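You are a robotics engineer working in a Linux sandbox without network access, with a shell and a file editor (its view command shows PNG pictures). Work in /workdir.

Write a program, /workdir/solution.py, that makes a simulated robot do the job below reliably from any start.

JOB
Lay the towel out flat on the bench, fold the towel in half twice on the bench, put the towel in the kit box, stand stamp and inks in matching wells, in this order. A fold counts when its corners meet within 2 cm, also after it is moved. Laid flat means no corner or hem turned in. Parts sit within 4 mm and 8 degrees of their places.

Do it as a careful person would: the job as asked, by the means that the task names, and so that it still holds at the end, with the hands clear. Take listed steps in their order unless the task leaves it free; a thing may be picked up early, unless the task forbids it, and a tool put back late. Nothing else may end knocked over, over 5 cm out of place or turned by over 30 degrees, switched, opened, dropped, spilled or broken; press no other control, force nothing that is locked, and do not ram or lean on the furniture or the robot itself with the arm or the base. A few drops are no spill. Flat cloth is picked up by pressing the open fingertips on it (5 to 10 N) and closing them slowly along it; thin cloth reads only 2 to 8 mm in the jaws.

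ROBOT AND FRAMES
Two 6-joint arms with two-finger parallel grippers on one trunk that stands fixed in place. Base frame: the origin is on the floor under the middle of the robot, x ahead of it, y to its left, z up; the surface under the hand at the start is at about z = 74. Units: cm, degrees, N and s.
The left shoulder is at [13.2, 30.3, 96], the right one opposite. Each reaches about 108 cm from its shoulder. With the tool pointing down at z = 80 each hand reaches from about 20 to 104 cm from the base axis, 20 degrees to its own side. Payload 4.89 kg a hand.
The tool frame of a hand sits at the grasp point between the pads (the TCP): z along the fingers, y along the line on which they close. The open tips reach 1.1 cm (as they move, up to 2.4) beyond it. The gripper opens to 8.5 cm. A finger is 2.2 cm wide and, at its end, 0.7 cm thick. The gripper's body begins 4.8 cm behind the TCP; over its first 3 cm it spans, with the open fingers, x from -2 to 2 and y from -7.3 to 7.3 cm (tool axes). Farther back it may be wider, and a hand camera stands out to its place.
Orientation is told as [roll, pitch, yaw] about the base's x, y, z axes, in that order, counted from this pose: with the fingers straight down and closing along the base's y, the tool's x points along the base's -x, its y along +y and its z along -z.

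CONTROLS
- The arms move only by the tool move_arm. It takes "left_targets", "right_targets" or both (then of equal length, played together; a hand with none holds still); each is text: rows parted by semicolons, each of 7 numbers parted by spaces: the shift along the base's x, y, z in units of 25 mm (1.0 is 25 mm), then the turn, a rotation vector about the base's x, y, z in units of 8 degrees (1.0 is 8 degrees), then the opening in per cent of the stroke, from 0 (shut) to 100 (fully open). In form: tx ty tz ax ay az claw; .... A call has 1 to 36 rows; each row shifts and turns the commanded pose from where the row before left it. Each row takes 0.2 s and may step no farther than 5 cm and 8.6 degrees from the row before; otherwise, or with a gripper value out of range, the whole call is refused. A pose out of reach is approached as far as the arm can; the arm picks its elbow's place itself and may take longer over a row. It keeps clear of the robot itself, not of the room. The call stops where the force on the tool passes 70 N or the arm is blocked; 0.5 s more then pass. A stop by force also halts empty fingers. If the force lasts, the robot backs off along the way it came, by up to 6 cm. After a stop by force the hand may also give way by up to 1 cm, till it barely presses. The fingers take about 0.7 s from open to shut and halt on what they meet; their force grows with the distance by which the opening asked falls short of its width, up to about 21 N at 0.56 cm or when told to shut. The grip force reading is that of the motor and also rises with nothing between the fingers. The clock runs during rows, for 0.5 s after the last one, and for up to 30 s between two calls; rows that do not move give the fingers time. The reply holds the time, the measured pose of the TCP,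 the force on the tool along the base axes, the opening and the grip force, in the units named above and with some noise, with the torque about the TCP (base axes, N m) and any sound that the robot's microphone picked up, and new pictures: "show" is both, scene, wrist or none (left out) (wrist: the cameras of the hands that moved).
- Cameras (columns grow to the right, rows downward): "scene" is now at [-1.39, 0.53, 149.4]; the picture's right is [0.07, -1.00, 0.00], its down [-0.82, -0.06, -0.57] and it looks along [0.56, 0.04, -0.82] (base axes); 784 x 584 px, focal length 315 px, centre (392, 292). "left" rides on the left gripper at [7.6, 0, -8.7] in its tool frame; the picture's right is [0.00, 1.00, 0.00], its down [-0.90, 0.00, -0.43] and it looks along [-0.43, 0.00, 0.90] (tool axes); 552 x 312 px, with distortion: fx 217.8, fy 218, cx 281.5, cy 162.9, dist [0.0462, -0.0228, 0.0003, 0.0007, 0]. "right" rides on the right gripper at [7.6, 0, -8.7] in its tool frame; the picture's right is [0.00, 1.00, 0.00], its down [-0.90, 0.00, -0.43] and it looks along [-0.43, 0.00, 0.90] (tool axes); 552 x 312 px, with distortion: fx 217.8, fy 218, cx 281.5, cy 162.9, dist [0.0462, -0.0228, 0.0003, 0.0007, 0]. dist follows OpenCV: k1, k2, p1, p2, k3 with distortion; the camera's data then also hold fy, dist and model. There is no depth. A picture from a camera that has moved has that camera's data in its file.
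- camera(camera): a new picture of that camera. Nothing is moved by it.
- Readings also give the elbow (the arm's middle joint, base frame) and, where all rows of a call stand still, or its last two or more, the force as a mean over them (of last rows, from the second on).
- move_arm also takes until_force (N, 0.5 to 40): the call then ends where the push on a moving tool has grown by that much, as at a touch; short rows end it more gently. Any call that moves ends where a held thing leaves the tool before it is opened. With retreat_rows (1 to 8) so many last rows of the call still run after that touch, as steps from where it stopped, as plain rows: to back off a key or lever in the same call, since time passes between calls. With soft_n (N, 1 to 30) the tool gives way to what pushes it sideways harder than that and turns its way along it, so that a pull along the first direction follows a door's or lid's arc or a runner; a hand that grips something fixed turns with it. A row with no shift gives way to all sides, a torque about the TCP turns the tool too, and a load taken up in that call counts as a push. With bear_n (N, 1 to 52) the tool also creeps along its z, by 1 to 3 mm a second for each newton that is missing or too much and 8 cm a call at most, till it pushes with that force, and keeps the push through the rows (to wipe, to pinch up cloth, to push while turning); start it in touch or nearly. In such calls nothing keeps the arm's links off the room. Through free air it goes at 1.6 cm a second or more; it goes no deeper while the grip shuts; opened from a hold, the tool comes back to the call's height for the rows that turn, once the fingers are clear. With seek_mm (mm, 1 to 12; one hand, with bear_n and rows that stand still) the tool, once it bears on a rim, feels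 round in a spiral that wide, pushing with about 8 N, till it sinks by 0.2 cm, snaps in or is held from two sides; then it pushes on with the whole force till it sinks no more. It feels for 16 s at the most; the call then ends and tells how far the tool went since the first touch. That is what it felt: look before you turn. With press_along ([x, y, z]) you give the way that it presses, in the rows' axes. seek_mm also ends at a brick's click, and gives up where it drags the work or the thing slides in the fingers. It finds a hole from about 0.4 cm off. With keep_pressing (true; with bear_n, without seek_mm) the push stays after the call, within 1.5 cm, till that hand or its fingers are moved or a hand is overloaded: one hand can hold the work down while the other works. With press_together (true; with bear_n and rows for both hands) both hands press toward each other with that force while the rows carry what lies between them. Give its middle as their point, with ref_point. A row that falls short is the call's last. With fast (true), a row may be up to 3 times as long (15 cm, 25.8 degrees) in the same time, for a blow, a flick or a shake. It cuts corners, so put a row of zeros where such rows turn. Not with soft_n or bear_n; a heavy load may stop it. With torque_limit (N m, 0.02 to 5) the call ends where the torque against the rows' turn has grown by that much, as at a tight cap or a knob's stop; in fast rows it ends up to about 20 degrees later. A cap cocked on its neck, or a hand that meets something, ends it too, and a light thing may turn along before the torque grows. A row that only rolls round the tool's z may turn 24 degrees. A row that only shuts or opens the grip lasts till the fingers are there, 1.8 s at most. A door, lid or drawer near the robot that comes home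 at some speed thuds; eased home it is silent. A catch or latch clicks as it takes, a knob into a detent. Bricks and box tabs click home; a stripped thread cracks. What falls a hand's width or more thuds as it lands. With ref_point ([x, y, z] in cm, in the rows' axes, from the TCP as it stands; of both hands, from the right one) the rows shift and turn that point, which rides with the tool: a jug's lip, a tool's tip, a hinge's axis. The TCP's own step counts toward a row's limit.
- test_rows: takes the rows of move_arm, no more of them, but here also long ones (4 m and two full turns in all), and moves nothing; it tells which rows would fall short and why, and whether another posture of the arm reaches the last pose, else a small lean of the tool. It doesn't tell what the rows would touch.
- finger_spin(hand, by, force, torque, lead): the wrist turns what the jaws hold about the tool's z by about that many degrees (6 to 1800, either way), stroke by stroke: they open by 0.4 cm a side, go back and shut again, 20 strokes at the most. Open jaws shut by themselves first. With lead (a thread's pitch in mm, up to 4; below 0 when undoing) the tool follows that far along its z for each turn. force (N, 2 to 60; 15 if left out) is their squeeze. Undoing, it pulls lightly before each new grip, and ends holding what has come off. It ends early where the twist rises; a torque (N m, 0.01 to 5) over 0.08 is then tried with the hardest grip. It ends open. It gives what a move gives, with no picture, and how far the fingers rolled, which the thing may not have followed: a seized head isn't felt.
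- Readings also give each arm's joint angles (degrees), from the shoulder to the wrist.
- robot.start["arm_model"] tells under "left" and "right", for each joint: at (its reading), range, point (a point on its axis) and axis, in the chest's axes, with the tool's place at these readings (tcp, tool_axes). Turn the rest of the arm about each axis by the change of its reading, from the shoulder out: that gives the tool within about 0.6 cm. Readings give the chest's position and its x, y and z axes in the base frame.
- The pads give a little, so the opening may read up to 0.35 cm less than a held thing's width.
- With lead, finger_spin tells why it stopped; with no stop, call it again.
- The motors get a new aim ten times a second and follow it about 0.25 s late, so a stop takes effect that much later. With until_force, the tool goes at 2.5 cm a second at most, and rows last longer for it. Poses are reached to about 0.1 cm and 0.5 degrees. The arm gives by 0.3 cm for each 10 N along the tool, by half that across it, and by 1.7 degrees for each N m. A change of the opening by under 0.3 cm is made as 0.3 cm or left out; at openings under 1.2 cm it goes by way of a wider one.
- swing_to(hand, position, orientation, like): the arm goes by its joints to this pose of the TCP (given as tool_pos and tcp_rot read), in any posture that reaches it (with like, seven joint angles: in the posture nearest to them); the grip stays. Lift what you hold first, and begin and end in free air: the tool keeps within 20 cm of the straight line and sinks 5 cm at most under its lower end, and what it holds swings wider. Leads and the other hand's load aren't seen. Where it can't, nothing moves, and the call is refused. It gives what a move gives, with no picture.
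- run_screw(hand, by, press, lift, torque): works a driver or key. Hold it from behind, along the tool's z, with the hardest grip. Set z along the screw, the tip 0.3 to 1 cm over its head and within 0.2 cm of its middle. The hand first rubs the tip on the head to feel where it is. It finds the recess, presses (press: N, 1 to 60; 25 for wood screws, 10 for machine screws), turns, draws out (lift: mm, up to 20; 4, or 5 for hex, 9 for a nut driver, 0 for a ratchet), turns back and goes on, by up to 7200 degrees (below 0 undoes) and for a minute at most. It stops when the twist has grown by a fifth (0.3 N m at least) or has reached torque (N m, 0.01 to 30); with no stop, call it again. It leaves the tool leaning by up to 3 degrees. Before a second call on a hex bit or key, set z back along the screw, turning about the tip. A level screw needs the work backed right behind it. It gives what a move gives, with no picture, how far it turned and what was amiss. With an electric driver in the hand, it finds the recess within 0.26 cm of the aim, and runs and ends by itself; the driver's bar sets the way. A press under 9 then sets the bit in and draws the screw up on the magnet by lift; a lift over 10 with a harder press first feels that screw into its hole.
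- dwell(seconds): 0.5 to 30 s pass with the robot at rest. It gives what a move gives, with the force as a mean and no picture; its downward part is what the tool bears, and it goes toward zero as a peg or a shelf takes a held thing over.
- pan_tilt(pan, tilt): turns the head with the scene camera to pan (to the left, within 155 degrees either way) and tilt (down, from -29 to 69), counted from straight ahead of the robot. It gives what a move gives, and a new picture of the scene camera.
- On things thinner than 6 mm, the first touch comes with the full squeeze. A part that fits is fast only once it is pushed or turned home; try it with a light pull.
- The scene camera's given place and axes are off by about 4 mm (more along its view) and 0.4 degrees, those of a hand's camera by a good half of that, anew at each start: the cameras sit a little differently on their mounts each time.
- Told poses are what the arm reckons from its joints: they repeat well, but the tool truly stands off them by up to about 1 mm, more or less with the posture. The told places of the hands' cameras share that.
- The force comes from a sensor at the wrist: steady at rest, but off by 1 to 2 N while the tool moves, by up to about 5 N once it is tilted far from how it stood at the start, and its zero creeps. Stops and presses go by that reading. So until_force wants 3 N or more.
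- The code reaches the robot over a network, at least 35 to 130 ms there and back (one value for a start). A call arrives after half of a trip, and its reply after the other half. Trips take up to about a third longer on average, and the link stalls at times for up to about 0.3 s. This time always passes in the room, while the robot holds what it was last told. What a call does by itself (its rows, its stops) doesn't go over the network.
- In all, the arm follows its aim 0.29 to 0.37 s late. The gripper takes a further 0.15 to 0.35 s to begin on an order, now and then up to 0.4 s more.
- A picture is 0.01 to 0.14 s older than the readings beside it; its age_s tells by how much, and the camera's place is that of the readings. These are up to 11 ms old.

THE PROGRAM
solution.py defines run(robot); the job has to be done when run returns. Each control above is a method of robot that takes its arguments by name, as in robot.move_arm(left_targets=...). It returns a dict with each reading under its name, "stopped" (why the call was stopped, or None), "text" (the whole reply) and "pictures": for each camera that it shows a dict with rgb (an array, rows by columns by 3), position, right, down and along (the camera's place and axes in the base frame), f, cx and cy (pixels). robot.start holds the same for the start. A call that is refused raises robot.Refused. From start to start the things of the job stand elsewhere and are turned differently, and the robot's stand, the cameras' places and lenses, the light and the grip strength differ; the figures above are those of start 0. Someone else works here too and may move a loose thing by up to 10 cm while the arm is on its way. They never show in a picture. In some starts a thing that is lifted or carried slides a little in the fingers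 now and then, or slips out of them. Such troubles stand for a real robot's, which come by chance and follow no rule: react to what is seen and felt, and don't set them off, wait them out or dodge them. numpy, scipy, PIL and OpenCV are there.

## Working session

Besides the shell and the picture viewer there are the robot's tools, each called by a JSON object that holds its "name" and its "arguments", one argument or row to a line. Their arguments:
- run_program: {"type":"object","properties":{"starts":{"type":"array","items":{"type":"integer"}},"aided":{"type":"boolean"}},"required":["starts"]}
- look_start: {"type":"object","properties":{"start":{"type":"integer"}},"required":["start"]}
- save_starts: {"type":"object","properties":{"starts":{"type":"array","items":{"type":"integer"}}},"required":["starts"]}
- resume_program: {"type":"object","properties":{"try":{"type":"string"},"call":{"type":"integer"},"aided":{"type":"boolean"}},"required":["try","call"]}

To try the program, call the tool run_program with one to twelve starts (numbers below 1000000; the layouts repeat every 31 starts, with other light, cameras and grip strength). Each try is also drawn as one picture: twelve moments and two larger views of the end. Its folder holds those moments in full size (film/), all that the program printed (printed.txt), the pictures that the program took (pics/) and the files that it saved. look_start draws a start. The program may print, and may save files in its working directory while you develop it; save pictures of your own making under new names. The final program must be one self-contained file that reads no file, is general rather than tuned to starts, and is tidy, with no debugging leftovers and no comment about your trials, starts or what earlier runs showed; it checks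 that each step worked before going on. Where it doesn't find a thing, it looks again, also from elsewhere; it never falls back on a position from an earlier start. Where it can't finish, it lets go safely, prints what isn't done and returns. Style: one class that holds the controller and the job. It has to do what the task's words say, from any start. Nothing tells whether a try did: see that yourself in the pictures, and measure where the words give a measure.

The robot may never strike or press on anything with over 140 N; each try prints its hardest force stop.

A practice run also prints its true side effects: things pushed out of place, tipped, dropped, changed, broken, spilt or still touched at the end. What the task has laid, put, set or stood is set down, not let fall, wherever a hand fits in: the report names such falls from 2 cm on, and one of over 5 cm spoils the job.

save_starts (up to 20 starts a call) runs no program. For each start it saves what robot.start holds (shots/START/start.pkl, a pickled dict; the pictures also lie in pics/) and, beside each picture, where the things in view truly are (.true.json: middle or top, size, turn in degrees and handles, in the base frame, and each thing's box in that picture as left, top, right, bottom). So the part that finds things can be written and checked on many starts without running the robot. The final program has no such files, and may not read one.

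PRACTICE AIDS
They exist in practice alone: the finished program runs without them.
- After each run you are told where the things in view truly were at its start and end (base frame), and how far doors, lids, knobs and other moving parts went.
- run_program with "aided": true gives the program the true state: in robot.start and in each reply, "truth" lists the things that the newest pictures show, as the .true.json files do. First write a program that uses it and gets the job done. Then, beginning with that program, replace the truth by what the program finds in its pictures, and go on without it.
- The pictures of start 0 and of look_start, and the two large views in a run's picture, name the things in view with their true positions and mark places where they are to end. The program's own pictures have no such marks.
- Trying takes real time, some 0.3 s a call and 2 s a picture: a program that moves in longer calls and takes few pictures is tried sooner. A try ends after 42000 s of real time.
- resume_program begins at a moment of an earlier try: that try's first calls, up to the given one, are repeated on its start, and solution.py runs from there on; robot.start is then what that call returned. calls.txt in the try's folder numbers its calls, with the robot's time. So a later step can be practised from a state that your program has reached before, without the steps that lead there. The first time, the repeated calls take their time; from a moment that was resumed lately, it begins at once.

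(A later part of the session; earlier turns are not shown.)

```bash
cd /workdir; cat src/50_towel_hold.py
```

```text
    # ------------------------------------------------------------------ handling cloth

    def plan_grips(self, tips, bite=BITES[0], held=None):
        """The best way to pinch a tip with each of these hands, beside those `held`; or None."""
        options = {hand: list(self.grips_on(hand, tip, bite)) for hand, tip in tips.items()}
        options.update({hand: [grip] for hand, grip in (held or {}).items()})
        return self.cheapest(options, bite + 0.8)

    def grips_on(self, hand, tip, bite):
        """The ways to pinch a tip that leave the wrist free to turn it as far as planned.

        One finger stands on the cloth and the other sweeps the tip toward it.
        """
        now, hem = self.pose(hand)[3], tip.hem
        for swing in (0, 15, -15, 30, -30, 42, -42):
            out = self.toward(self.heading(tip.out) + swing)
            across, turns, slant = self.leftward(out), np.zeros(2), 0.0
            if hem:
                slant = np.clip(np.degrees(np.arcsin(SIDE[hand] * out @ hem.left)), 0, 60)
                turns += hem.turn + self.wrap(self.heading(hem.out) - self.heading(out))
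                turns[1] += hem.way * SIDE[hand] * slant
            inset = 2.2 * np.sin(np.radians(swing)) * min(abs(swing) / 45, 1)
            middle = tip.point + inset * across - (bite - 0.8) / 2 * out
            for pose in self.stances(hand, middle, out, 2.0, bite + 0.8):
                twist = abs(self.posture(hand, pose).twist + turns).max()
                if twist < WRIST_RANGE:
                    cost = (abs(swing) / 30 + (np.hypot(*pose[4:6]) / 30) ** 2 + twist / 600
                            + abs(pose[3] - now) / 900)
                    yield SimpleNamespace(pose=pose, out=out, bite=bite, cost=cost, tip=tip, slant=slant,
                                          hung_yaw=pose[3] + turns[0], last_yaw=pose[3] + turns[1])

    def was_laid(self, tip):
        return any(self.gap(tip.point, place) < 6.5 for place in self.laid)

    def stances(self, hand, middle, out, roll, opening):
        """The poses that set both fingertips on the bench round a point, one further `out`."""
        feet = middle + np.outer((-1, 0, 1), (opening / 2 + 0.4) * out)
        if max(self.elbow_room(feet).min(), self.depth_in_bay(feet).min()) < 1.7:
            return
        across = self.leftward(out)
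        across *= np.sign(across @ (middle - self.arms[hand].base[:2]))
        for yaw in self.heading(out) + np.array([-90, 90]):
            lean = 0
            while lean < MAX_LEAN:
                heel = min(lean / 12, 1.0) * across
                pose = self.at(middle + heel, BENCH_Z, yaw, lean * across - roll * out)
                easy = self.comfortable(hand, self.shifted(pose, z=BENCH_Z + 2))
                if easy and self.headroom(pose, opening) > 0.5:
                    yield self.unwound(hand, pose)
                lean += 10 if easy or not lean else 2

    def close_up(self, grips):
        """For each hand, a closer look at the tip that it is about to pinch."""
        poses = {hand: self.viewpoint(hand, grip.tip.point - grip.tip.out, 22, [grip.pose[3]])
                 for hand, grip in grips.items()}
        self.travel(poses, over=BENCH_Z + 8, opening=STROKE)
        return {hand: self.same_tip(self.silhouette([self.picture(hand)], grip.tip.point, 13, 0.07),
                                    grip.tip) for hand, grip in grips.items()}

    def same_tip(self, shape, tip, within=4.0):
        """A tip seen before, moved to where a closer view shows it."""
        tips = [other for other in (self.tips_of(shape) if shape else [])
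                if self.gap(other.point, tip.point) < within and other.out @ tip.out > 0.2]
        if not tips:
            raise RuntimeError("the towel is not where it was")
        same = min(tips, key=lambda other: other.blunt + self.gap(other.point, tip.point) / 3)
        return self.changed(tip, point=same.point, out=tip.out if same.out @ tip.out > 0.85 else same.out)

    def pinch(self, grips, thickness=0.0):
        """Press the open fingertips on the cloth and shut them, the inner one staying in place."""
        self.touch_down({hand: grip.pose for hand, grip in grips.items()},
                        {hand: grip.bite + 0.8 for hand, grip in grips.items()})
        force, rows = (10, 10) if thickness else (8, 7)
        self.stroke({hand: grip.out for hand, grip in grips.items()}, 0.0, force, (4, rows, 3),
                    thickness)
        self.lift(grips, 3.0 if thickness else 1.5, step=1.0)

    def touch_down(self, poses, openings):
        """Bring the hands over these poses and lower each until its fingertips rest there."""
        self.opening.update(openings)
        self.travel({hand: self.shifted(pose, z=BENCH_Z + 2.8) for hand, pose in poses.items()},
                    over=BENCH_Z + 9)
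        for hand, pose in poses.items():
            self.move({hand: [self.shifted(pose, z=BENCH_Z - 1.2)]}, step=0.4, ease=1, until_force=3.5)

    def stroke(self, ways, opening, force, timing, thickness=0.0):
        """Bear on the cloth and move the jaws, one finger staying put and one going its way.

        `timing` counts the rows before, during and after the jaws' motion.
        """
        before, during, after = timing
        rows = {}
        for hand, way in ways.items():
            widths = np.linspace(self.opening[hand], opening, during + 1)
            widths = np.pad(widths, (before, after), "edge")
            shifts = widths / 2 - 0.005 * (-1) ** np.arange(len(widths))
            sinking = self.shortening(np.maximum(widths, widths[0]))
            changes = np.column_stack([np.outer(shifts, way), -sinking, 0 * widths,
                                       -np.outer(self.roll_over(thickness, widths), way)])
            rows[hand] = self.rows_along(hand, self.pose(hand) + changes - changes[0])
            rows[hand][:, 6] = 100 * widths[1:] / STROKE
            self.opening[hand] = opening
        self.send(rows, bear_n=force)

    @staticmethod
    def roll_over(step, opening):
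        """The roll that sets the outer fingertip lower than the inner one by this step."""
        return np.minimum(np.degrees(step / (opening + 0.7)), 16 * abs(step))

    @staticmethod
    def shortening(opening):
        """How far the fingertips draw back as the jaws open."""
        return 1.3 * (np.maximum(opening, 0) / STROKE) ** 2.5

    def lift(self, hands, by, **options):
        return self.move({hand: [self.raised(self.pose(hand), by)] for hand in hands}, **options)

    def stance(self, hand, middle, out, opening, roll=0.0):
        """The most upright stance that leaves the wrist free to turn both ways; or None."""
        now = self.pose(hand)[3]
        poses = [pose for pose in self.stances(hand, middle, out, roll, opening)
                 if abs(self.posture(hand, pose).twist) < 125]
        return min(poses, key=lambda pose: np.hypot(*pose[4:6]) + abs(pose[3] - now) / 30,
                   default=None)

    def holding(self):
        return [hand for hand in HANDS if self.opening[hand] == 0 and self.width(hand) > 0.06]

    def carry(self, paths, **options):
        """A move with cloth in the hands, which must still be there afterwards."""
        self.go(paths, **options)
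        if set(paths) - set(self.holding()):
            raise RuntimeError("the towel slipped from a hand")

    def laying_pose(self, hand, point, z, yaw, out):
        """A pose for setting an edge down with the fingers sloping along the cloth."""
        other = OTHER[hand]
        beside = self.parked(other)
        if other in self.holding():
            beside = self.shifted(self.risen(other, z), point - self.pose(hand)[:2], z)
        for slope in (35, 28, 20, 10, 0):
            pose = self.leaned(hand, self.at(point, z, yaw, -slope * out))
            if (not self.posture(hand, pose).cramped
                    and not self.overhang(hand, self.shifted(pose, 2.5 * out))
                    and self.room_between({hand: pose, other: beside}) > ARM_GAP
                    and min(self.headroom(self.shifted(pose, by), 1.6) for by in (0, 2 * out)) > 0.7):
                break
        return pose

    def release(self, outs, draw=3.5):
        """Open the hands and draw them out from under the cloth."""
        self.set_jaws(outs, 1.6)
        poses = {hand: self.pose(hand) for hand in outs}
        self.move({hand: [self.shifted(pose, (draw - 1) * outs[hand], pose[2] + 0.5),
                          self.shifted(pose, draw * outs[hand], pose[2] + 3),
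                          self.at(pose[:2] + draw * outs[hand], BENCH_Z + 8, pose[3])]
                   for hand, pose in poses.items()}, step=2.5)
        self.shake_off(outs)

    def release_corners(self, hem):
        """Let go of two laid corners; one whose tip is doubled under is left standing."""
        outs = {hand: self.toward(self.pose(hand)[3] + 90) for hand in HANDS}
        outs = {hand: hem.way * np.sign(out @ self.site.ahead) * out for hand, out in outs.items()}
        self.laid = [self.pose(hand)[:2] + 2 * outs[hand] for hand in HANDS]
        tucked = [hand for hand in HANDS if self.width(hand) > DOUBLED and hem.way == hem.side]
        if tucked:
            self.move({hand: [self.at(self.pose(hand)[:2] + 0.7 * outs[hand], BENCH_Z + 0.5,
                                      self.pose(hand)[3])] for hand in tucked})
        self.release({hand: out * (hand not in tucked) for hand, out in outs.items()})

    def shake_off(self, hands):
        """Open wide before rising, so that no cloth stays draped on a finger."""
        self.set_jaws(hands, STROKE)
        self.lift(hands, 5)

    def put_down(self):
        """Lower whatever cloth is held onto a free part of the bench and take the hands away."""
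        hands = self.holding()
        if len(hands) == 2 and self.pose("right")[2] > BENCH_Z + 20:
            self.set_jaws([hands.pop()], STROKE)
        paths = {hand: [self.shifted(self.pose(hand), z=BENCH_Z + 3)] for hand in hands}
        if len(hands) == 1 and self.pose(hands[0])[2] > BENCH_Z + 20:
            pose, points = self.pose(hands[0]), self.bench.grid.points[..., :2]
            cost = np.linalg.norm(points - pose[:2], axis=2)
            cost += 9 * np.maximum(14 - np.minimum(self.bench.clear, self.bench.inside), 0)
            for hand in {"left", *hands}:
                cost += 9 * np.maximum(np.linalg.norm(points - self.arms[hand].base[:2], axis=2) - 90, 0)
            above = self.at(points.reshape(-1, 2)[cost.argmin()], BENCH_Z + 50, pose[3])
            paths = {hands[0]: [above, self.shifted(above, z=BENCH_Z + 4)]}
            self.towel_near = above[:2]
            self.make_way(hands[0], paths[hands[0]])
        if hands:
            self.move(paths, step=3.0, ease=6)
        self.set_jaws(HANDS, 3.0)
        self.move({hand: [self.risen(hand, BENCH_Z + 8)] for hand in HANDS})
        self.shake_off(HANDS)

    # ------------------------------------------------------------------ laying the towel flat

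    def lay_flat(self):
        """Work on the towel until its outline is the whole rectangle, and give that outline.

        What is folded on top is scooped outward; what is tucked under comes on top when the
        towel is turned over.
        """
        areas, tolerance = [], 1.1
        for _ in range(30):
            try:
                shape = self.find_towel()
                if self.lies_open(shape):
                    shape, flat = self.smooth_out(shape, tolerance)
                    if flat:
                        return shape
                    tolerance = min(tolerance + 0.1, 1.4)
                areas.append(shape.area)
                stuck = len(areas) > 4 and max(areas[-4:]) < 1.03 * max(areas[:-4])
                grips = None if stuck and not self.lies_open(shape) else self.best_pair(shape)
                if grips:
                    self.spread(grips)
                else:
                    areas = []
                    self.draw_out(shape)
            except RuntimeError:
                self.put_down()
        raise RuntimeError("the towel would not lie flat")

    def lies_open(self, shape):
        sides, corners = self.misfit(shape, TOWEL_SHORT, TOWEL_LONG)
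        return sides < 4.5 and corners < 5 and shape.area > 0.89 * TOWEL_LONG * TOWEL_SHORT

    def draw_out(self, shape):
        """Take the likeliest corner in the left hand and trail the towel out from it."""
        def cost(grip):
            return (grip.tip.angle / 30 + 0.3 * grip.cost + 2 * self.misses_at(grip.tip)
                    - self.gap(grip.tip.point, shape.centre) / 8)

        grips = [grip for tip in self.tips_of(shape) if self.clearance(tip.point) > 1.5
                 for grip in self.grips_on("left", tip, BITES[0])]
        if grips:
            self.take({"left": min(grips, key=cost)}, (3.4, 4.2, 5.4))
            self.trail()
        else:
            self.fetch(shape)

    def fetch(self, shape):
        """Take the towel by its middle and set it down where its corners can be got at."""
        grips = [self.edge_grip(hand, shape.centre + 3 * out, out, 6.0, 0.0)
                 for hand in HANDS for out in self.toward(np.arange(0, 180, 30)).T]
        grip = min(filter(None, grips), key=lambda grip: np.hypot(*grip.pose[4:6]), default=None)
        if grip is None:
            raise RuntimeError("the towel is out of reach")
        self.pinch({grip.hand: grip})
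        self.lift([grip.hand], 45, step=3.0)
        self.put_down()

    def misses_at(self, tip):
        return sum(self.gap(tip.point, point) < 3 for point in self.misses)

    def take(self, grips, bites=BITES):
        """Look closely and pinch, again where a hand gets no firm hold.  Gives the grips made."""
        held = {}
        for bite in bites:
            self.misses += [grip.tip.point for hand, grip in grips.items() if hand not in held]
            tips = self.close_up({hand: grip for hand, grip in grips.items() if hand not in held})
            grips = self.plan_grips(tips, bite, held)
            if grips is None:
                break
            self.pinch({hand: grips[hand] for hand in tips})
            held = {hand: grip for hand, grip in grips.items() if self.width(hand) > FIRM}
            if len(held) == len(grips):
                self.misses = []
                return grips
            self.release({hand: grip.out for hand, grip in grips.items() if hand not in held})
        raise RuntimeError("a corner could not be pinched")

    def trail(self):
        """Let the towel hang from the left hand, then lay it in a line toward the right one."""
        def merit(line):
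            spans = {hand: np.linalg.norm(line - arm.base[:2], axis=1)
                     for hand, arm in self.arms.items()}
            room = np.minimum(self.clearance(line), self.on_bench(line) + 1) - TRAIL_WIDTHS
            return 0.25 * self.gap(line[0], line[-1]) + min(
                2, room.min(), 90 - spans["left"][0], 95 - spans["left"][-1], 95 - spans["right"][-1])

        heads = [self.on_site(ahead, left) for ahead in (-9, -4, 1, 6) for left in (-29, -25, -21)]
        ways = [length * self.toward(self.site.angle + turn)
                for turn in (90, 80, 100, 70, 110, 60, 50) for length in (57, 52, 46)]
        tail, *_, head = max((np.linspace(head + way, head, len(TRAIL_WIDTHS))
                              for way in ways for head in heads), key=merit)
        start = self.pose("left")
        yaw = start[3] + np.clip(self.wrap(self.heading(head - tail) + 90 - start[3], 180), -60, 60)
        yaw = np.clip(yaw, -130, 110)
        high = BENCH_Z + TOWEL_DIAGONAL + 8
        rise = [self.shifted(start, z=high), self.at(tail, high, yaw), self.at(tail, high - 8, yaw)]
        self.make_way("left", rise + [self.at(head, BENCH_Z + 1.5, yaw)])
        self.carry({"left": rise}, step=4.0, ease=6)
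        self.carry({"left": [self.at(head, BENCH_Z + 1.5, yaw)]}, step=3.0, ease=5)
        self.release({"left": self.unit(head - tail)})
        self.towel_near, self.laid = self.site.centre, [head]

    def plan_pair(self, tips, way):
        """Grips on the two ends of what may be a hem, to lay it near or far; or None."""
        left = self.unit(tips["left"].point - tips["right"].point)
        ahead = -self.leftward(left)
        side = FAR if (tips["left"].out + tips["right"].out) @ ahead > 0 else NEAR
        hem = SimpleNamespace(left=left, out=side * ahead, side=side, way=way,
                              turn=self.wrap(self.heading(self.site.left) - self.heading(left)))
        return self.plan_grips({hand: self.changed(tip, hem=hem) for hand, tip in tips.items()})

    def doubt(self, shape, first, second):
        """How unlikely two tips are to be the ends of a long hem or, less useful, of a diagonal."""
        span, share = self.gap(first.point, second.point), shape.area / (TOWEL_LONG * TOWEL_SHORT)
        beside = (shape.outline - first.point) @ self.leftward(self.unit(second.point - first.point))
        as_hem = (max(TOWEL_LONG - 4 - span, 3 * (span - TOWEL_LONG - 0.5), 0) / 4
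                  + max(min(beside.max(), -beside.min()) - 3, 0) / (16 if share > 0.5 else 6)
                  + 1.6 * (0.7 - self.runs_with_weave(shape, first.point, second.point))
                  + 2 * (share < 0.33))
        as_diagonal = 1.7 + 2 * (share > 0.5) + max(TOWEL_DIAGONAL - 7 - span, 0) / 4
        return min(as_hem, as_diagonal) + sum(0.8 * tip.blunt + 0.2 * self.misses_at(tip)
                                              for tip in (first, second))

    def best_pair(self, shape):
        """Grips on the two most promising tips, and rather not on those that were just laid."""
        options, wide_open = [], shape.area > 0.65 * TOWEL_LONG * TOWEL_SHORT
        for ends in combinations([tip for tip in self.tips_of(shape) if tip.angle < 147], 2):
            first, second = (tip.point for tip in ends)
            if (self.gap(first, second) > TOWEL_SHORT + 3
                    or wide_open and abs((first - second) @ self.site.left) > TOWEL_SHORT - 2):
                nearness = (shape.centre - (first + second) / 2) @ self.site.ahead
                doubt = self.doubt(shape, *ends) + wide_open * nearness / 20
                doubt += 1.5 * all(map(self.was_laid, ends))
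                options.append((doubt, ends))
        best, least = None, 4.5
        for doubt, ends in sorted(options, key=lambda option: option[0]):
            for left, right in permutations(ends):
                if doubt > least or self.unit(left.point - right.point) @ self.site.left < -0.2:
                    continue
                grips = self.plan_pair({"left": left, "right": right}, NEAR)
                if grips:
                    cost = doubt + 0.1 * sum(grip.cost for grip in grips.values())
                    if cost < least:
                        best, least = grips, cost
        return best

    def tauten(self, most, shares):
        """Draw the hands apart until the cloth pulls.  Gives the span at which it is just taut."""
        across = (self.pose("left") - self.pose("right"))[:2]
        extra = most * self.unit(across) - across
        self.move({hand: [self.shifted(self.pose(hand), SIDE[hand] * share * extra)]
                   for hand, share in shares.items()},
                  step=0.4 * max(shares.values()) ** 1.5, ease=1, until_force=3)
        return self.gap(*map(self.pose, HANDS)) - 1.2

    def spread(self, grips):
        """Hang the towel from two corners, pull it taut, and lay it on the site."""
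        grips = self.take(grips)
        hem, starts = grips["left"].tip.hem, {hand: self.pose(hand) for hand in HANDS}
        span = self.gap(*starts.values()) - 1.5

        def abreast(ahead, z, span, aside=0.0):
            return {hand: self.at(self.on_site(ahead, aside + SIDE[hand] * span / 2), BENCH_Z + z,
                                  grips[hand].hung_yaw) for hand in HANDS}

        hung = abreast(0, TOWEL_SHORT + 4, span, min(span - TOWEL_LONG + 5, 0) / 2)
        self.carry({hand: self.arc(starts[hand], hung[hand], ((0.2, 20), (1, TOWEL_SHORT + 4)))
                    for hand in HANDS}, step=3.5, ease=6)
        span = self.tauten(TOWEL_DIAGONAL, {"left": 1.0, "right": 0.0})
        if self.holding() == ["left"] or (span < TOWEL_SHORT and len(self.holding()) == 2):
            self.set_jaws(["right"], STROKE)
            self.trail()
            return
        drop = TOWEL_SHORT - 2.2 if span < TOWEL_LONG else TOWEL_LONG * TOWEL_SHORT / TOWEL_DIAGONAL
        hung = abreast(PAD_SHORT + 6.5, drop + 1.5, span)
        self.carry({hand: [hung[hand]] for hand in HANDS}, step=3.0, ease=6)
        paths = {}
        for hand, grip in grips.items():
            places = [self.on_site(PAD_SHORT - drop, SIDE[hand] * half)
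                      for half in np.arange(span / 2, 12, -0.5)]
            out = -self.toward(self.site.angle - SIDE[hand] * grip.slant)
            place = next((place for place in places if self.elbow_room(place + 3 * out) > 2.6), places[-1])
            last = self.laying_pose(hand, place, BENCH_Z + 1.0, grip.last_yaw, out)
            paths[hand] = self.arc(self.pose(hand), last,
                                   ((0.15, drop - 2.5), (0.6, 0.52 * drop), (0.94, 3.0), (1, 1.0)))
        self.carry(paths, step=2.5, ease=3)
        self.release_corners(hem)
        self.towel_near = self.site.centre
```

```bash
cd /workdir; cat src/40_towel_see.py src/55_smooth.py
```

```text
    # ------------------------------------------------------------------ seeing the towel

    def cloth_layers(self, picture):
        """The picture repainted in three layers: what is not wood, what surely is, and the stripes."""
        rgb = cv2.GaussianBlur(picture.rgb, (0, 0), 0.9)
        warmth = self.warmth(rgb)
        calm = cv2.GaussianBlur(warmth, (0, 0), 1.0)
        wood = ndimage.binary_erosion(calm > WOOD_WARMTH - 0.11)
        seeds = np.int32(wood + 2 * ndimage.binary_erosion(calm < WOOD_WARMTH - 0.28))
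        relief = np.dstack([100 + 350 * warmth, 120 * np.log(rgb[..., 2] + 30) - 430, 0 * warmth])
        labels = cv2.watershed(np.uint8(np.clip(relief, 0, 255)), seeds)[1:-1, 1:-1]
        cloth = np.pad((labels == 2) + 0.5 * (labels < 0), 1, mode="edge")
        layers = np.float32(np.dstack([cloth, wood, np.log(picture.rgb[..., 0] + 10)]))
        return self.changed(picture, rgb=layers)

    def silhouette(self, pictures, near, half, cell):
        """The towel's outline from above, and where it runs out of sight; None if it isn't seen."""
        grid = self.grid_around(near, half, cell, BENCH_Z + 0.25)
        inside = self.on_bench(grid.points)
        cloth, weights, weave = 0.0, 0.0, 0.0
        for picture in pictures:
            layers, valid = self.sample(self.cloth_layers(picture), grid.points)
            top = np.uint8(inside > 3.5)
            wood = cv2.findNonZero(np.uint8(valid & (layers[..., 1] > 0.5) & (inside > -4)))
            if wood is not None:
                cv2.fillConvexPoly(top, cv2.convexHull(wood), 1)
            ray = grid.points - picture.position
            weight = valid * ray[..., 2] ** 4 / (ray ** 2).sum(axis=2) ** 4
            cloth += weight * layers[..., 0] * top
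            weights += weight
            weave += weight * self.weave_of(layers, cell)
        mask = ndimage.binary_fill_holes(self.largest(self.tidied(cloth > 0.5 * weights, 1, 1)))
        area = mask.sum() * cell ** 2
        if area < 0.7 * half:
            return None
        contour = max(cv2.findContours(np.uint8(mask), cv2.RETR_EXTERNAL, cv2.CHAIN_APPROX_NONE)[0],
                      key=len)[:, 0, ::-1]
        outline = self.evened(grid.origin + cell * contour)
        unseen = np.pad(weights[1:-1, 1:-1] == 0, 1, constant_values=True)
        unseen = np.float32(ndimage.binary_dilation(unseen, iterations=4))
        return SimpleNamespace(outline=outline, cut=self.read(grid, unseen, outline) > 0, area=area,
                               centre=grid.points[mask][:, :2].mean(axis=0), grid=grid,
                               pictures=pictures,
                               weave=ndimage.gaussian_filter(weave, 1.5 / cell))

    def weave_of(self, layers, cell):
        """Which way the stripes run, as complex numbers whose phase is four times their angle."""
        slope = np.dstack(np.gradient(cv2.GaussianBlur(layers[..., 2], (0, 0), 0.2 / cell))) @ [1, 1j]
        within = cv2.erode(np.uint8(layers[..., 0] > 0.5), self.disc(round(0.9 / cell)))
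        return within * abs(slope) * np.exp(4j * np.angle(slope))

    def runs_with_weave(self, shape, start, end):
        """Near 1 if the stripes beside a line follow it all the way, as by an uncovered hem."""
        line, aside = np.linspace(start, end, 24)[3:-3], self.leftward(self.unit(end - start))
        weave = self.read(shape.grid, shape.weave, [line + 2.5 * aside, line - 2.5 * aside])
        agreement = weave * np.exp(-4j * np.radians(self.heading(end - start)))
        return float((agreement.real / (abs(weave) + 0.03 * abs(weave).max() + 1e-30)).mean(axis=1).max())

    @staticmethod
    def evened(contour):
        """A closed contour, smoothed, running anticlockwise in even steps."""
        if cv2.contourArea(np.float32(contour), oriented=True) < 0:
            contour = contour[::-1]
        contour = ndimage.gaussian_filter1d(contour, 1.0, axis=0, mode="wrap")
        contour = np.vstack([contour, contour[0]])
        way = np.concatenate([[0], np.cumsum(np.linalg.norm(np.diff(contour, axis=0), axis=1))])
        steps = np.arange(0, way[-1], OUTLINE_STEP)
        return np.column_stack([np.interp(steps, way, column) for column in contour.T])

    def tips_of(self, shape):
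        """The points of an outline, each with its outward way and how like a corner it is."""
        def arms(length):
            count = round(length / OUTLINE_STEP)
            return (self.unit(np.roll(shape.outline, sign * count, axis=0) - shape.outline)
                    for sign in (1, -1))

        def angles(length):
            back, on = arms(length)
            return np.degrees(np.arctan2(*back.T[::-1]) - np.arctan2(*on.T[::-1])) % 360

        angle = (angles(1.4) + angles(3.0)) / 2
        out = self.unit(np.subtract(*arms(3.0)) @ [[0, 1], [-1, 0]])
        span = round(5 / OUTLINE_STEP)
        peaks = ((angle == ndimage.minimum_filter1d(angle, span, mode="wrap")) & (angle < 160)
                 & ~ndimage.maximum_filter1d(shape.cut, span, mode="wrap"))
        return [SimpleNamespace(point=shape.outline[i], out=out[i], angle=angle[i], hem=None,
                                blunt=np.clip((0.6 * angle[i] + 0.4 * wide - 100) / 25, 0, 3))
                for i, wide in zip(np.flatnonzero(peaks), angles(8.0)[peaks])]

    def look_at(self, target, distance, yaws=(-90, 0, 90)):
        """A picture of a place on the bench, by the left hand unless that is far from it."""
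        spans = {hand: self.gap(target, self.arms[hand].base) for hand in HANDS}
        hand = "left" if 30 < spans["left"] < max(85, spans["right"] + 8) else "right"
        self.travel({hand: self.viewpoint(hand, target, distance, yaws)}, opening=STROKE)
        return self.picture(hand)

    def find_towel(self, distance=52):
        """The whole outline of the towel, from as many pictures as that takes."""
        near = self.towel_near
        for _ in range(2):
            pictures, target = [], near + [0.0, (distance - 36) / 2]
            for _ in range(4):
                pictures.append(self.look_at(target, distance))
                shape = self.silhouette(pictures, near, 55, 0.15)
                if shape is None or shape.cut.sum() < 4:
                    break
                hidden = shape.outline[shape.cut]
                worst = max(hidden, key=lambda p: min(self.gap(p, one.position) for one in pictures))
                target = 0.7 * worst + 0.3 * shape.centre
            if shape is not None:
                self.towel_near = shape.centre
                return shape
            near = self.map_room().towel
        raise RuntimeError("the towel was not found")

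    def overhead(self, hand, point, height):
        """The pose whose camera stands straight above a point, or as nearly as the arm allows."""
        outward = self.unit(point - self.arms[hand].base[:2])
        for strain in range(50):
            pose = self.at(point, 0.0, self.site.angle - 90 * SIDE[hand], 3 * min(strain, 12) * outward)
            pose[:3] = np.append(point - max(strain - 12, 0) * outward, BENCH_Z + height)
            pose[:3] -= self.turn_of(pose).apply(CAMERA_MOUNT)
            if self.posture(hand, pose).spare > 1.2:
                break
        return pose

    def scan(self, shape):
        """An outline seen anew from above its corners, where raised cloth can't hide a gap."""
        pictures, hands_at = [], self.pose("left")[:2] + self.pose("right")[:2]
        for pair in sorted(self.corners_of(shape).values(),
                           key=lambda pair: self.gap(pair["left"].point + pair["right"].point, hands_at)):
            self.travel({hand: self.overhead(hand, corner.point + corner.aside, 25)
                         for hand, corner in pair.items()}, opening=STROKE)
            pictures += map(self.picture, HANDS)
        seen = self.silhouette(pictures, shape.centre, 40, 0.1)
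        if seen and not seen.cut.any():
            return seen
        shape = self.find_towel()
        return self.silhouette(pictures + shape.pictures, shape.centre, 40, 0.1) or shape

    def box_round(self, shape):
        """The rectangle along an outline's sides, anticlockwise from far left, and its flaws."""
        outline = shape.outline
        rough = self.evened_corners(cv2.boxPoints(cv2.minAreaRect(np.float32(outline))))
        sides = []
        for start, end in zip(rough, np.roll(rough, -1, axis=0)):
            along = self.unit(end - start)
            way, depth = ((outline - start) @ np.column_stack([along, self.leftward(along)])).T
            own = outline[(way > 3) & (way < self.gap(start, end) - 3) & (depth < depth.max() / 2)]
            if len(own) < 10:
                return None
            sides.append(cv2.fitLine(np.float32(own), cv2.DIST_HUBER, 0.2, 0.01, 0.01).reshape(2, 2))
        corners = np.array([self.crossing(sides[i - 1], sides[i]) for i in range(4)])
        far_left = (corners - shape.centre) @ (self.site.ahead + 0.6 * self.site.left)
        corners = np.roll(corners, -far_left.argmax(), axis=0)
        strays = [cv2.pointPolygonTest(np.float32(corners), tuple(point), True) for point in outline]
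        return SimpleNamespace(
            corners=corners, sides=np.linalg.norm(np.roll(corners, -1, axis=0) - corners, axis=1),
            missing=np.array([np.linalg.norm(outline - corner, axis=1).min() for corner in corners]),
            stray=np.abs(strays).max())

    @staticmethod
    def evened_corners(corners):
        return corners if cv2.contourArea(corners, oriented=True) > 0 else corners[::-1]

    @staticmethod
    def crossing(first, second):
        """Where two lines, each a direction and a point, meet."""
        way = np.linalg.lstsq(np.column_stack([first[0], -second[0]]), second[1] - first[1],
                              rcond=None)[0]
        return np.array(first[1] + way[0] * first[0], float)

    def corners_of(self, shape):
        """The corners of the rectangle round an outline, as tips by side and by hand."""
        box, corners = self.box_round(shape), {NEAR: {}, FAR: {}}
        if box is None:
            raise RuntimeError("the towel has lost its shape")
        for rank, (side, hand) in enumerate(((FAR, "left"), (NEAR, "left"),
                                             (NEAR, "right"), (FAR, "right"))):
            before, point, after = box.corners[(rank + np.arange(-1, 2)) % 4]
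            aside, ahead = self.unit(point - np.roll([before, after], rank, axis=0))
            corners[side][hand] = SimpleNamespace(point=point, aside=aside, ahead=ahead,
                                                  out=self.unit(aside + ahead), hem=None,
                                                  size=box.missing[rank])
        return corners

    def misfit(self, shape, deep, wide):
        """How far an outline is from a rectangle of this size on the site: in sides, in corners."""
        box = self.box_round(shape)
        if box is None:
            return np.inf, np.inf
        return abs(box.sides - [deep, wide, deep, wide]).max(), max(box.stray, box.missing.max())


    # ------------------------------------------------------------------ smoothing

    def smooth_out(self, shape, tolerance):
        """Scoop out turned edges while that helps.  Gives the outline, and whether it is flat."""
        if not self.well_placed(shape) and self.slide(shape):
            shape = self.find_towel()
        self.lay_out(filter(self.was_laid, self.corners_of(shape)[self.held_side(shape)].values()), 1)
        before = np.inf
        while True:
            shape = self.scan(shape)
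            if not self.lies_open(shape):
                return shape, False
            flaws = [flaw for flaw in self.flaws_of(shape) if flaw.size > 0.9]
            total = sum(flaw.size for flaw in flaws)
            if not flaws or total > 0.8 * before:
                return shape, all(flaw.size < tolerance for flaw in flaws)
            self.scoop(flaws, 1)
            before = total

    def held_side(self, shape):
        """The side of the open towel whose corners were held last."""
        return NEAR if any(map(self.was_laid, self.corners_of(shape)[NEAR].values())) else FAR

    def well_placed(self, shape):
        """Whether an open towel lies clear on the bench, with room for the hands at its corners."""
        room = min(self.clearance(shape.outline).min(), self.on_bench(shape.outline).min() - 1)
        return self.gap(shape.centre, self.site.centre) < 1.5 or (
            room > 1.0 and all(self.plan_pair(pair, -side) for side, pair in self.corners_of(shape).items()))

    def flaws_of(self, shape):
        """Where an open towel's corners and sides should end, which way, and how much they lack."""
        box = self.box_round(shape)
        lacks = np.maximum(np.tile([TOWEL_SHORT, TOWEL_LONG], 2) - box.sides - 0.6, 0)
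        for i, (corner, size) in enumerate(zip(box.corners, box.missing)):
            along = self.unit(box.corners[i - 3] - corner)
            out = -self.leftward(along)
            crease = shape.outline[np.linalg.norm(shape.outline - corner, axis=1) < 1.1 * size + 0.1]
            yield SimpleNamespace(point=corner, size=size,
                                  out=self.unit(corner - crease.mean(axis=0) + 0.3 * (out - along)))
            way, notch = ((shape.outline - corner) @ np.column_stack([along, -out])).T
            lack = np.interp(way, [0, box.sides[i]], [lacks[i - 1], lacks[i - 3]])
            ends = np.linspace(5, box.sides[i] - 5, 3 + i % 2)
            for first, last in zip(ends, ends[1:]):
                own = (way > first) & (way < last) & (notch < 12)
                worst = np.argmax(np.where(own, notch - 0.05 * abs(way - (first + last) / 2), -np.inf))
                yield SimpleNamespace(point=corner + way[worst] * along + lack[worst] * out, out=out,
                                      size=0.85 * (notch[worst] + lack[worst]))

    def pressings(self, hand, points):
        """The ways for the shut fingertips to go from point to point on the bench without turning."""
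        now, heading = self.pose(hand)[3], self.heading(points[1] - points[0])
        lean = 1.05 * max((self.leaned(hand, self.at(point, BENCH_Z + 2, 0.0))[4:6] for point in points),
                          key=np.linalg.norm)
        for turn in (-90, 90, 0, 180):
            pose = self.unwound(hand, self.at(points[0], BENCH_Z, heading + turn, lean))
            pose[2] += abs(self.turn_of(pose).as_matrix()[2, :2]) @ FINGERTIP_HALVES
            last = self.shifted(pose, points[1] - points[0])
            if all(self.comfortable(hand, end, 0.4) and self.headroom(end, 0.0) > 0.6
                   for end in (pose, last)):
                yield SimpleNamespace(pose=pose, last=last,
                                      cost=(turn % 180 == 0) + abs(pose[3] - now) / 300)

    def hover(self, stands, height):
        self.travel({hand: self.raised(stand.pose, height) for hand, stand in stands.items()},
                    over=BENCH_Z + 8, opening=0.0)

    def lay_out(self, edges, layers):
        """Lay down edges that stand up where they were just held."""
        self.scoop([SimpleNamespace(point=edge.point, out=edge.out, size=2.4) for edge in edges], layers, 2)

    def scoop(self, flaws, layers, passes=None):
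        """Share flaws out between the hands, and work on two at a time where there is room."""
        queues = {hand: [] for hand in HANDS}
        for flaw in flaws:
            line = flaw.point - np.outer([2 * flaw.size + 3.0, 1.0], flaw.out)
            leftish = (flaw.point - self.site.centre) @ self.site.left > 0
            for hand in HANDS if leftish else HANDS[::-1]:
                stands = list(self.pressings(hand, line)) if self.elbow_room(line).min() > 1.2 else []
                for stand in stands:
                    stand.body = np.vstack([self.body(hand, end, 0.0) for end in (stand.pose, stand.last)])
                if stands:
                    queues[hand].append((flaw, stands))
                    break
        while any(queues.values()):
            options = {hand: queue[0][1] for hand, queue in queues.items() if queue}
            stands = self.cheapest(options, 0.0) or self.cheapest(dict([options.popitem()]), 0.0)
            self.scoop_at(stands, {hand: queues[hand].pop(0)[0] for hand in stands}, layers, passes)

    def scoop_at(self, stands, flaws, layers, passes):
        """Feel the cloth's height, then go for each flap's free edge from ever nearer its crease."""
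        self.hover(stands, 1.2)
        self.play({hand: [self.pose(hand)] for hand in stands}, [4], bear_n=4, press_along=[0, 0, -1])
        ends = {hand: self.shifted(stand.last, z=self.pose(hand)[2]) for hand, stand in stands.items()}
        largest = max(flaw.size for flaw in flaws.values())
        wide = passes or (largest > KINK + 0.3) * 2 * min(round(0.7 + 0.7 * largest), 4)
        for most, count in ((np.inf, wide), (KINK, 4)):
            for shares in np.linspace(1, 0, count).reshape(-1, 2):
                self.play({hand: np.vstack([self.scoop_path(ends[hand], flaw.out, min(flaw.size + 0.2, most),
                                                            share, layers) for share in shares])
                           for hand, flaw in flaws.items()}, 2 * SCOOP_ROWS)

    def scoop_path(self, end, out, flap, share, layers):
        """One pass: down behind a flap's edge, a little way on, up with it, over, and down on it.

        The finger never drags under load, which would stretch the cloth or shift the towel.
        """
        low, edge = LAYER * layers + 0.15, flap - 0.4 + 1.2 * share * flap
        backs = [edge + 0.9] * 3 + [edge, edge - 0.45 * flap, 0.6 * flap - 0.5] + [0.5 * flap - 0.8] * 3
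        heights = [flap + 1.2, low, low, low, low + 0.55 * flap - 0.15, low + 0.3 * flap, 0, 0, flap + 1.2]
        return [self.shifted(end, -max(back, 0) * out, end[2] + height)
                for back, height in zip(np.minimum.accumulate(backs), heights)]

    def slide(self, shape):
        """Press on both ends of the open towel and slide it onto the site.  False if it can't."""
        corners = self.box_round(shape).corners
        middle, left = corners.mean(axis=0), self.unit([1, 1, -1, -1] @ corners)
        leading = np.sign((self.site.centre - middle) @ self.site.ahead)
        for lead, half in product((9 * leading, 0, -9 * leading), (18, 13)):
            places = {hand: [middle - lead * self.leftward(left) + SIDE[hand] * half * left,
                             self.on_site(lead, SIDE[hand] * half)] for hand in HANDS}
            stands = self.cheapest({hand: list(self.pressings(hand, places[hand])) for hand in HANDS}, 0.0)
            if stands:
                self.hover(stands, 0.9)
                self.play({hand: self.pose(hand) + np.outer([0, 1, 1], stand.last - stand.pose)
                           for hand, stand in stands.items()}, [4, 13, 1], bear_n=4, press_along=[0, 0, -1])
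                self.lift(HANDS, 7)
                self.laid = [self.on_site(*np.array([-self.leftward(left), left]) @ (place - middle))
                             for place in self.laid]
                self.towel_near = self.site.centre
                return True
        return False
```

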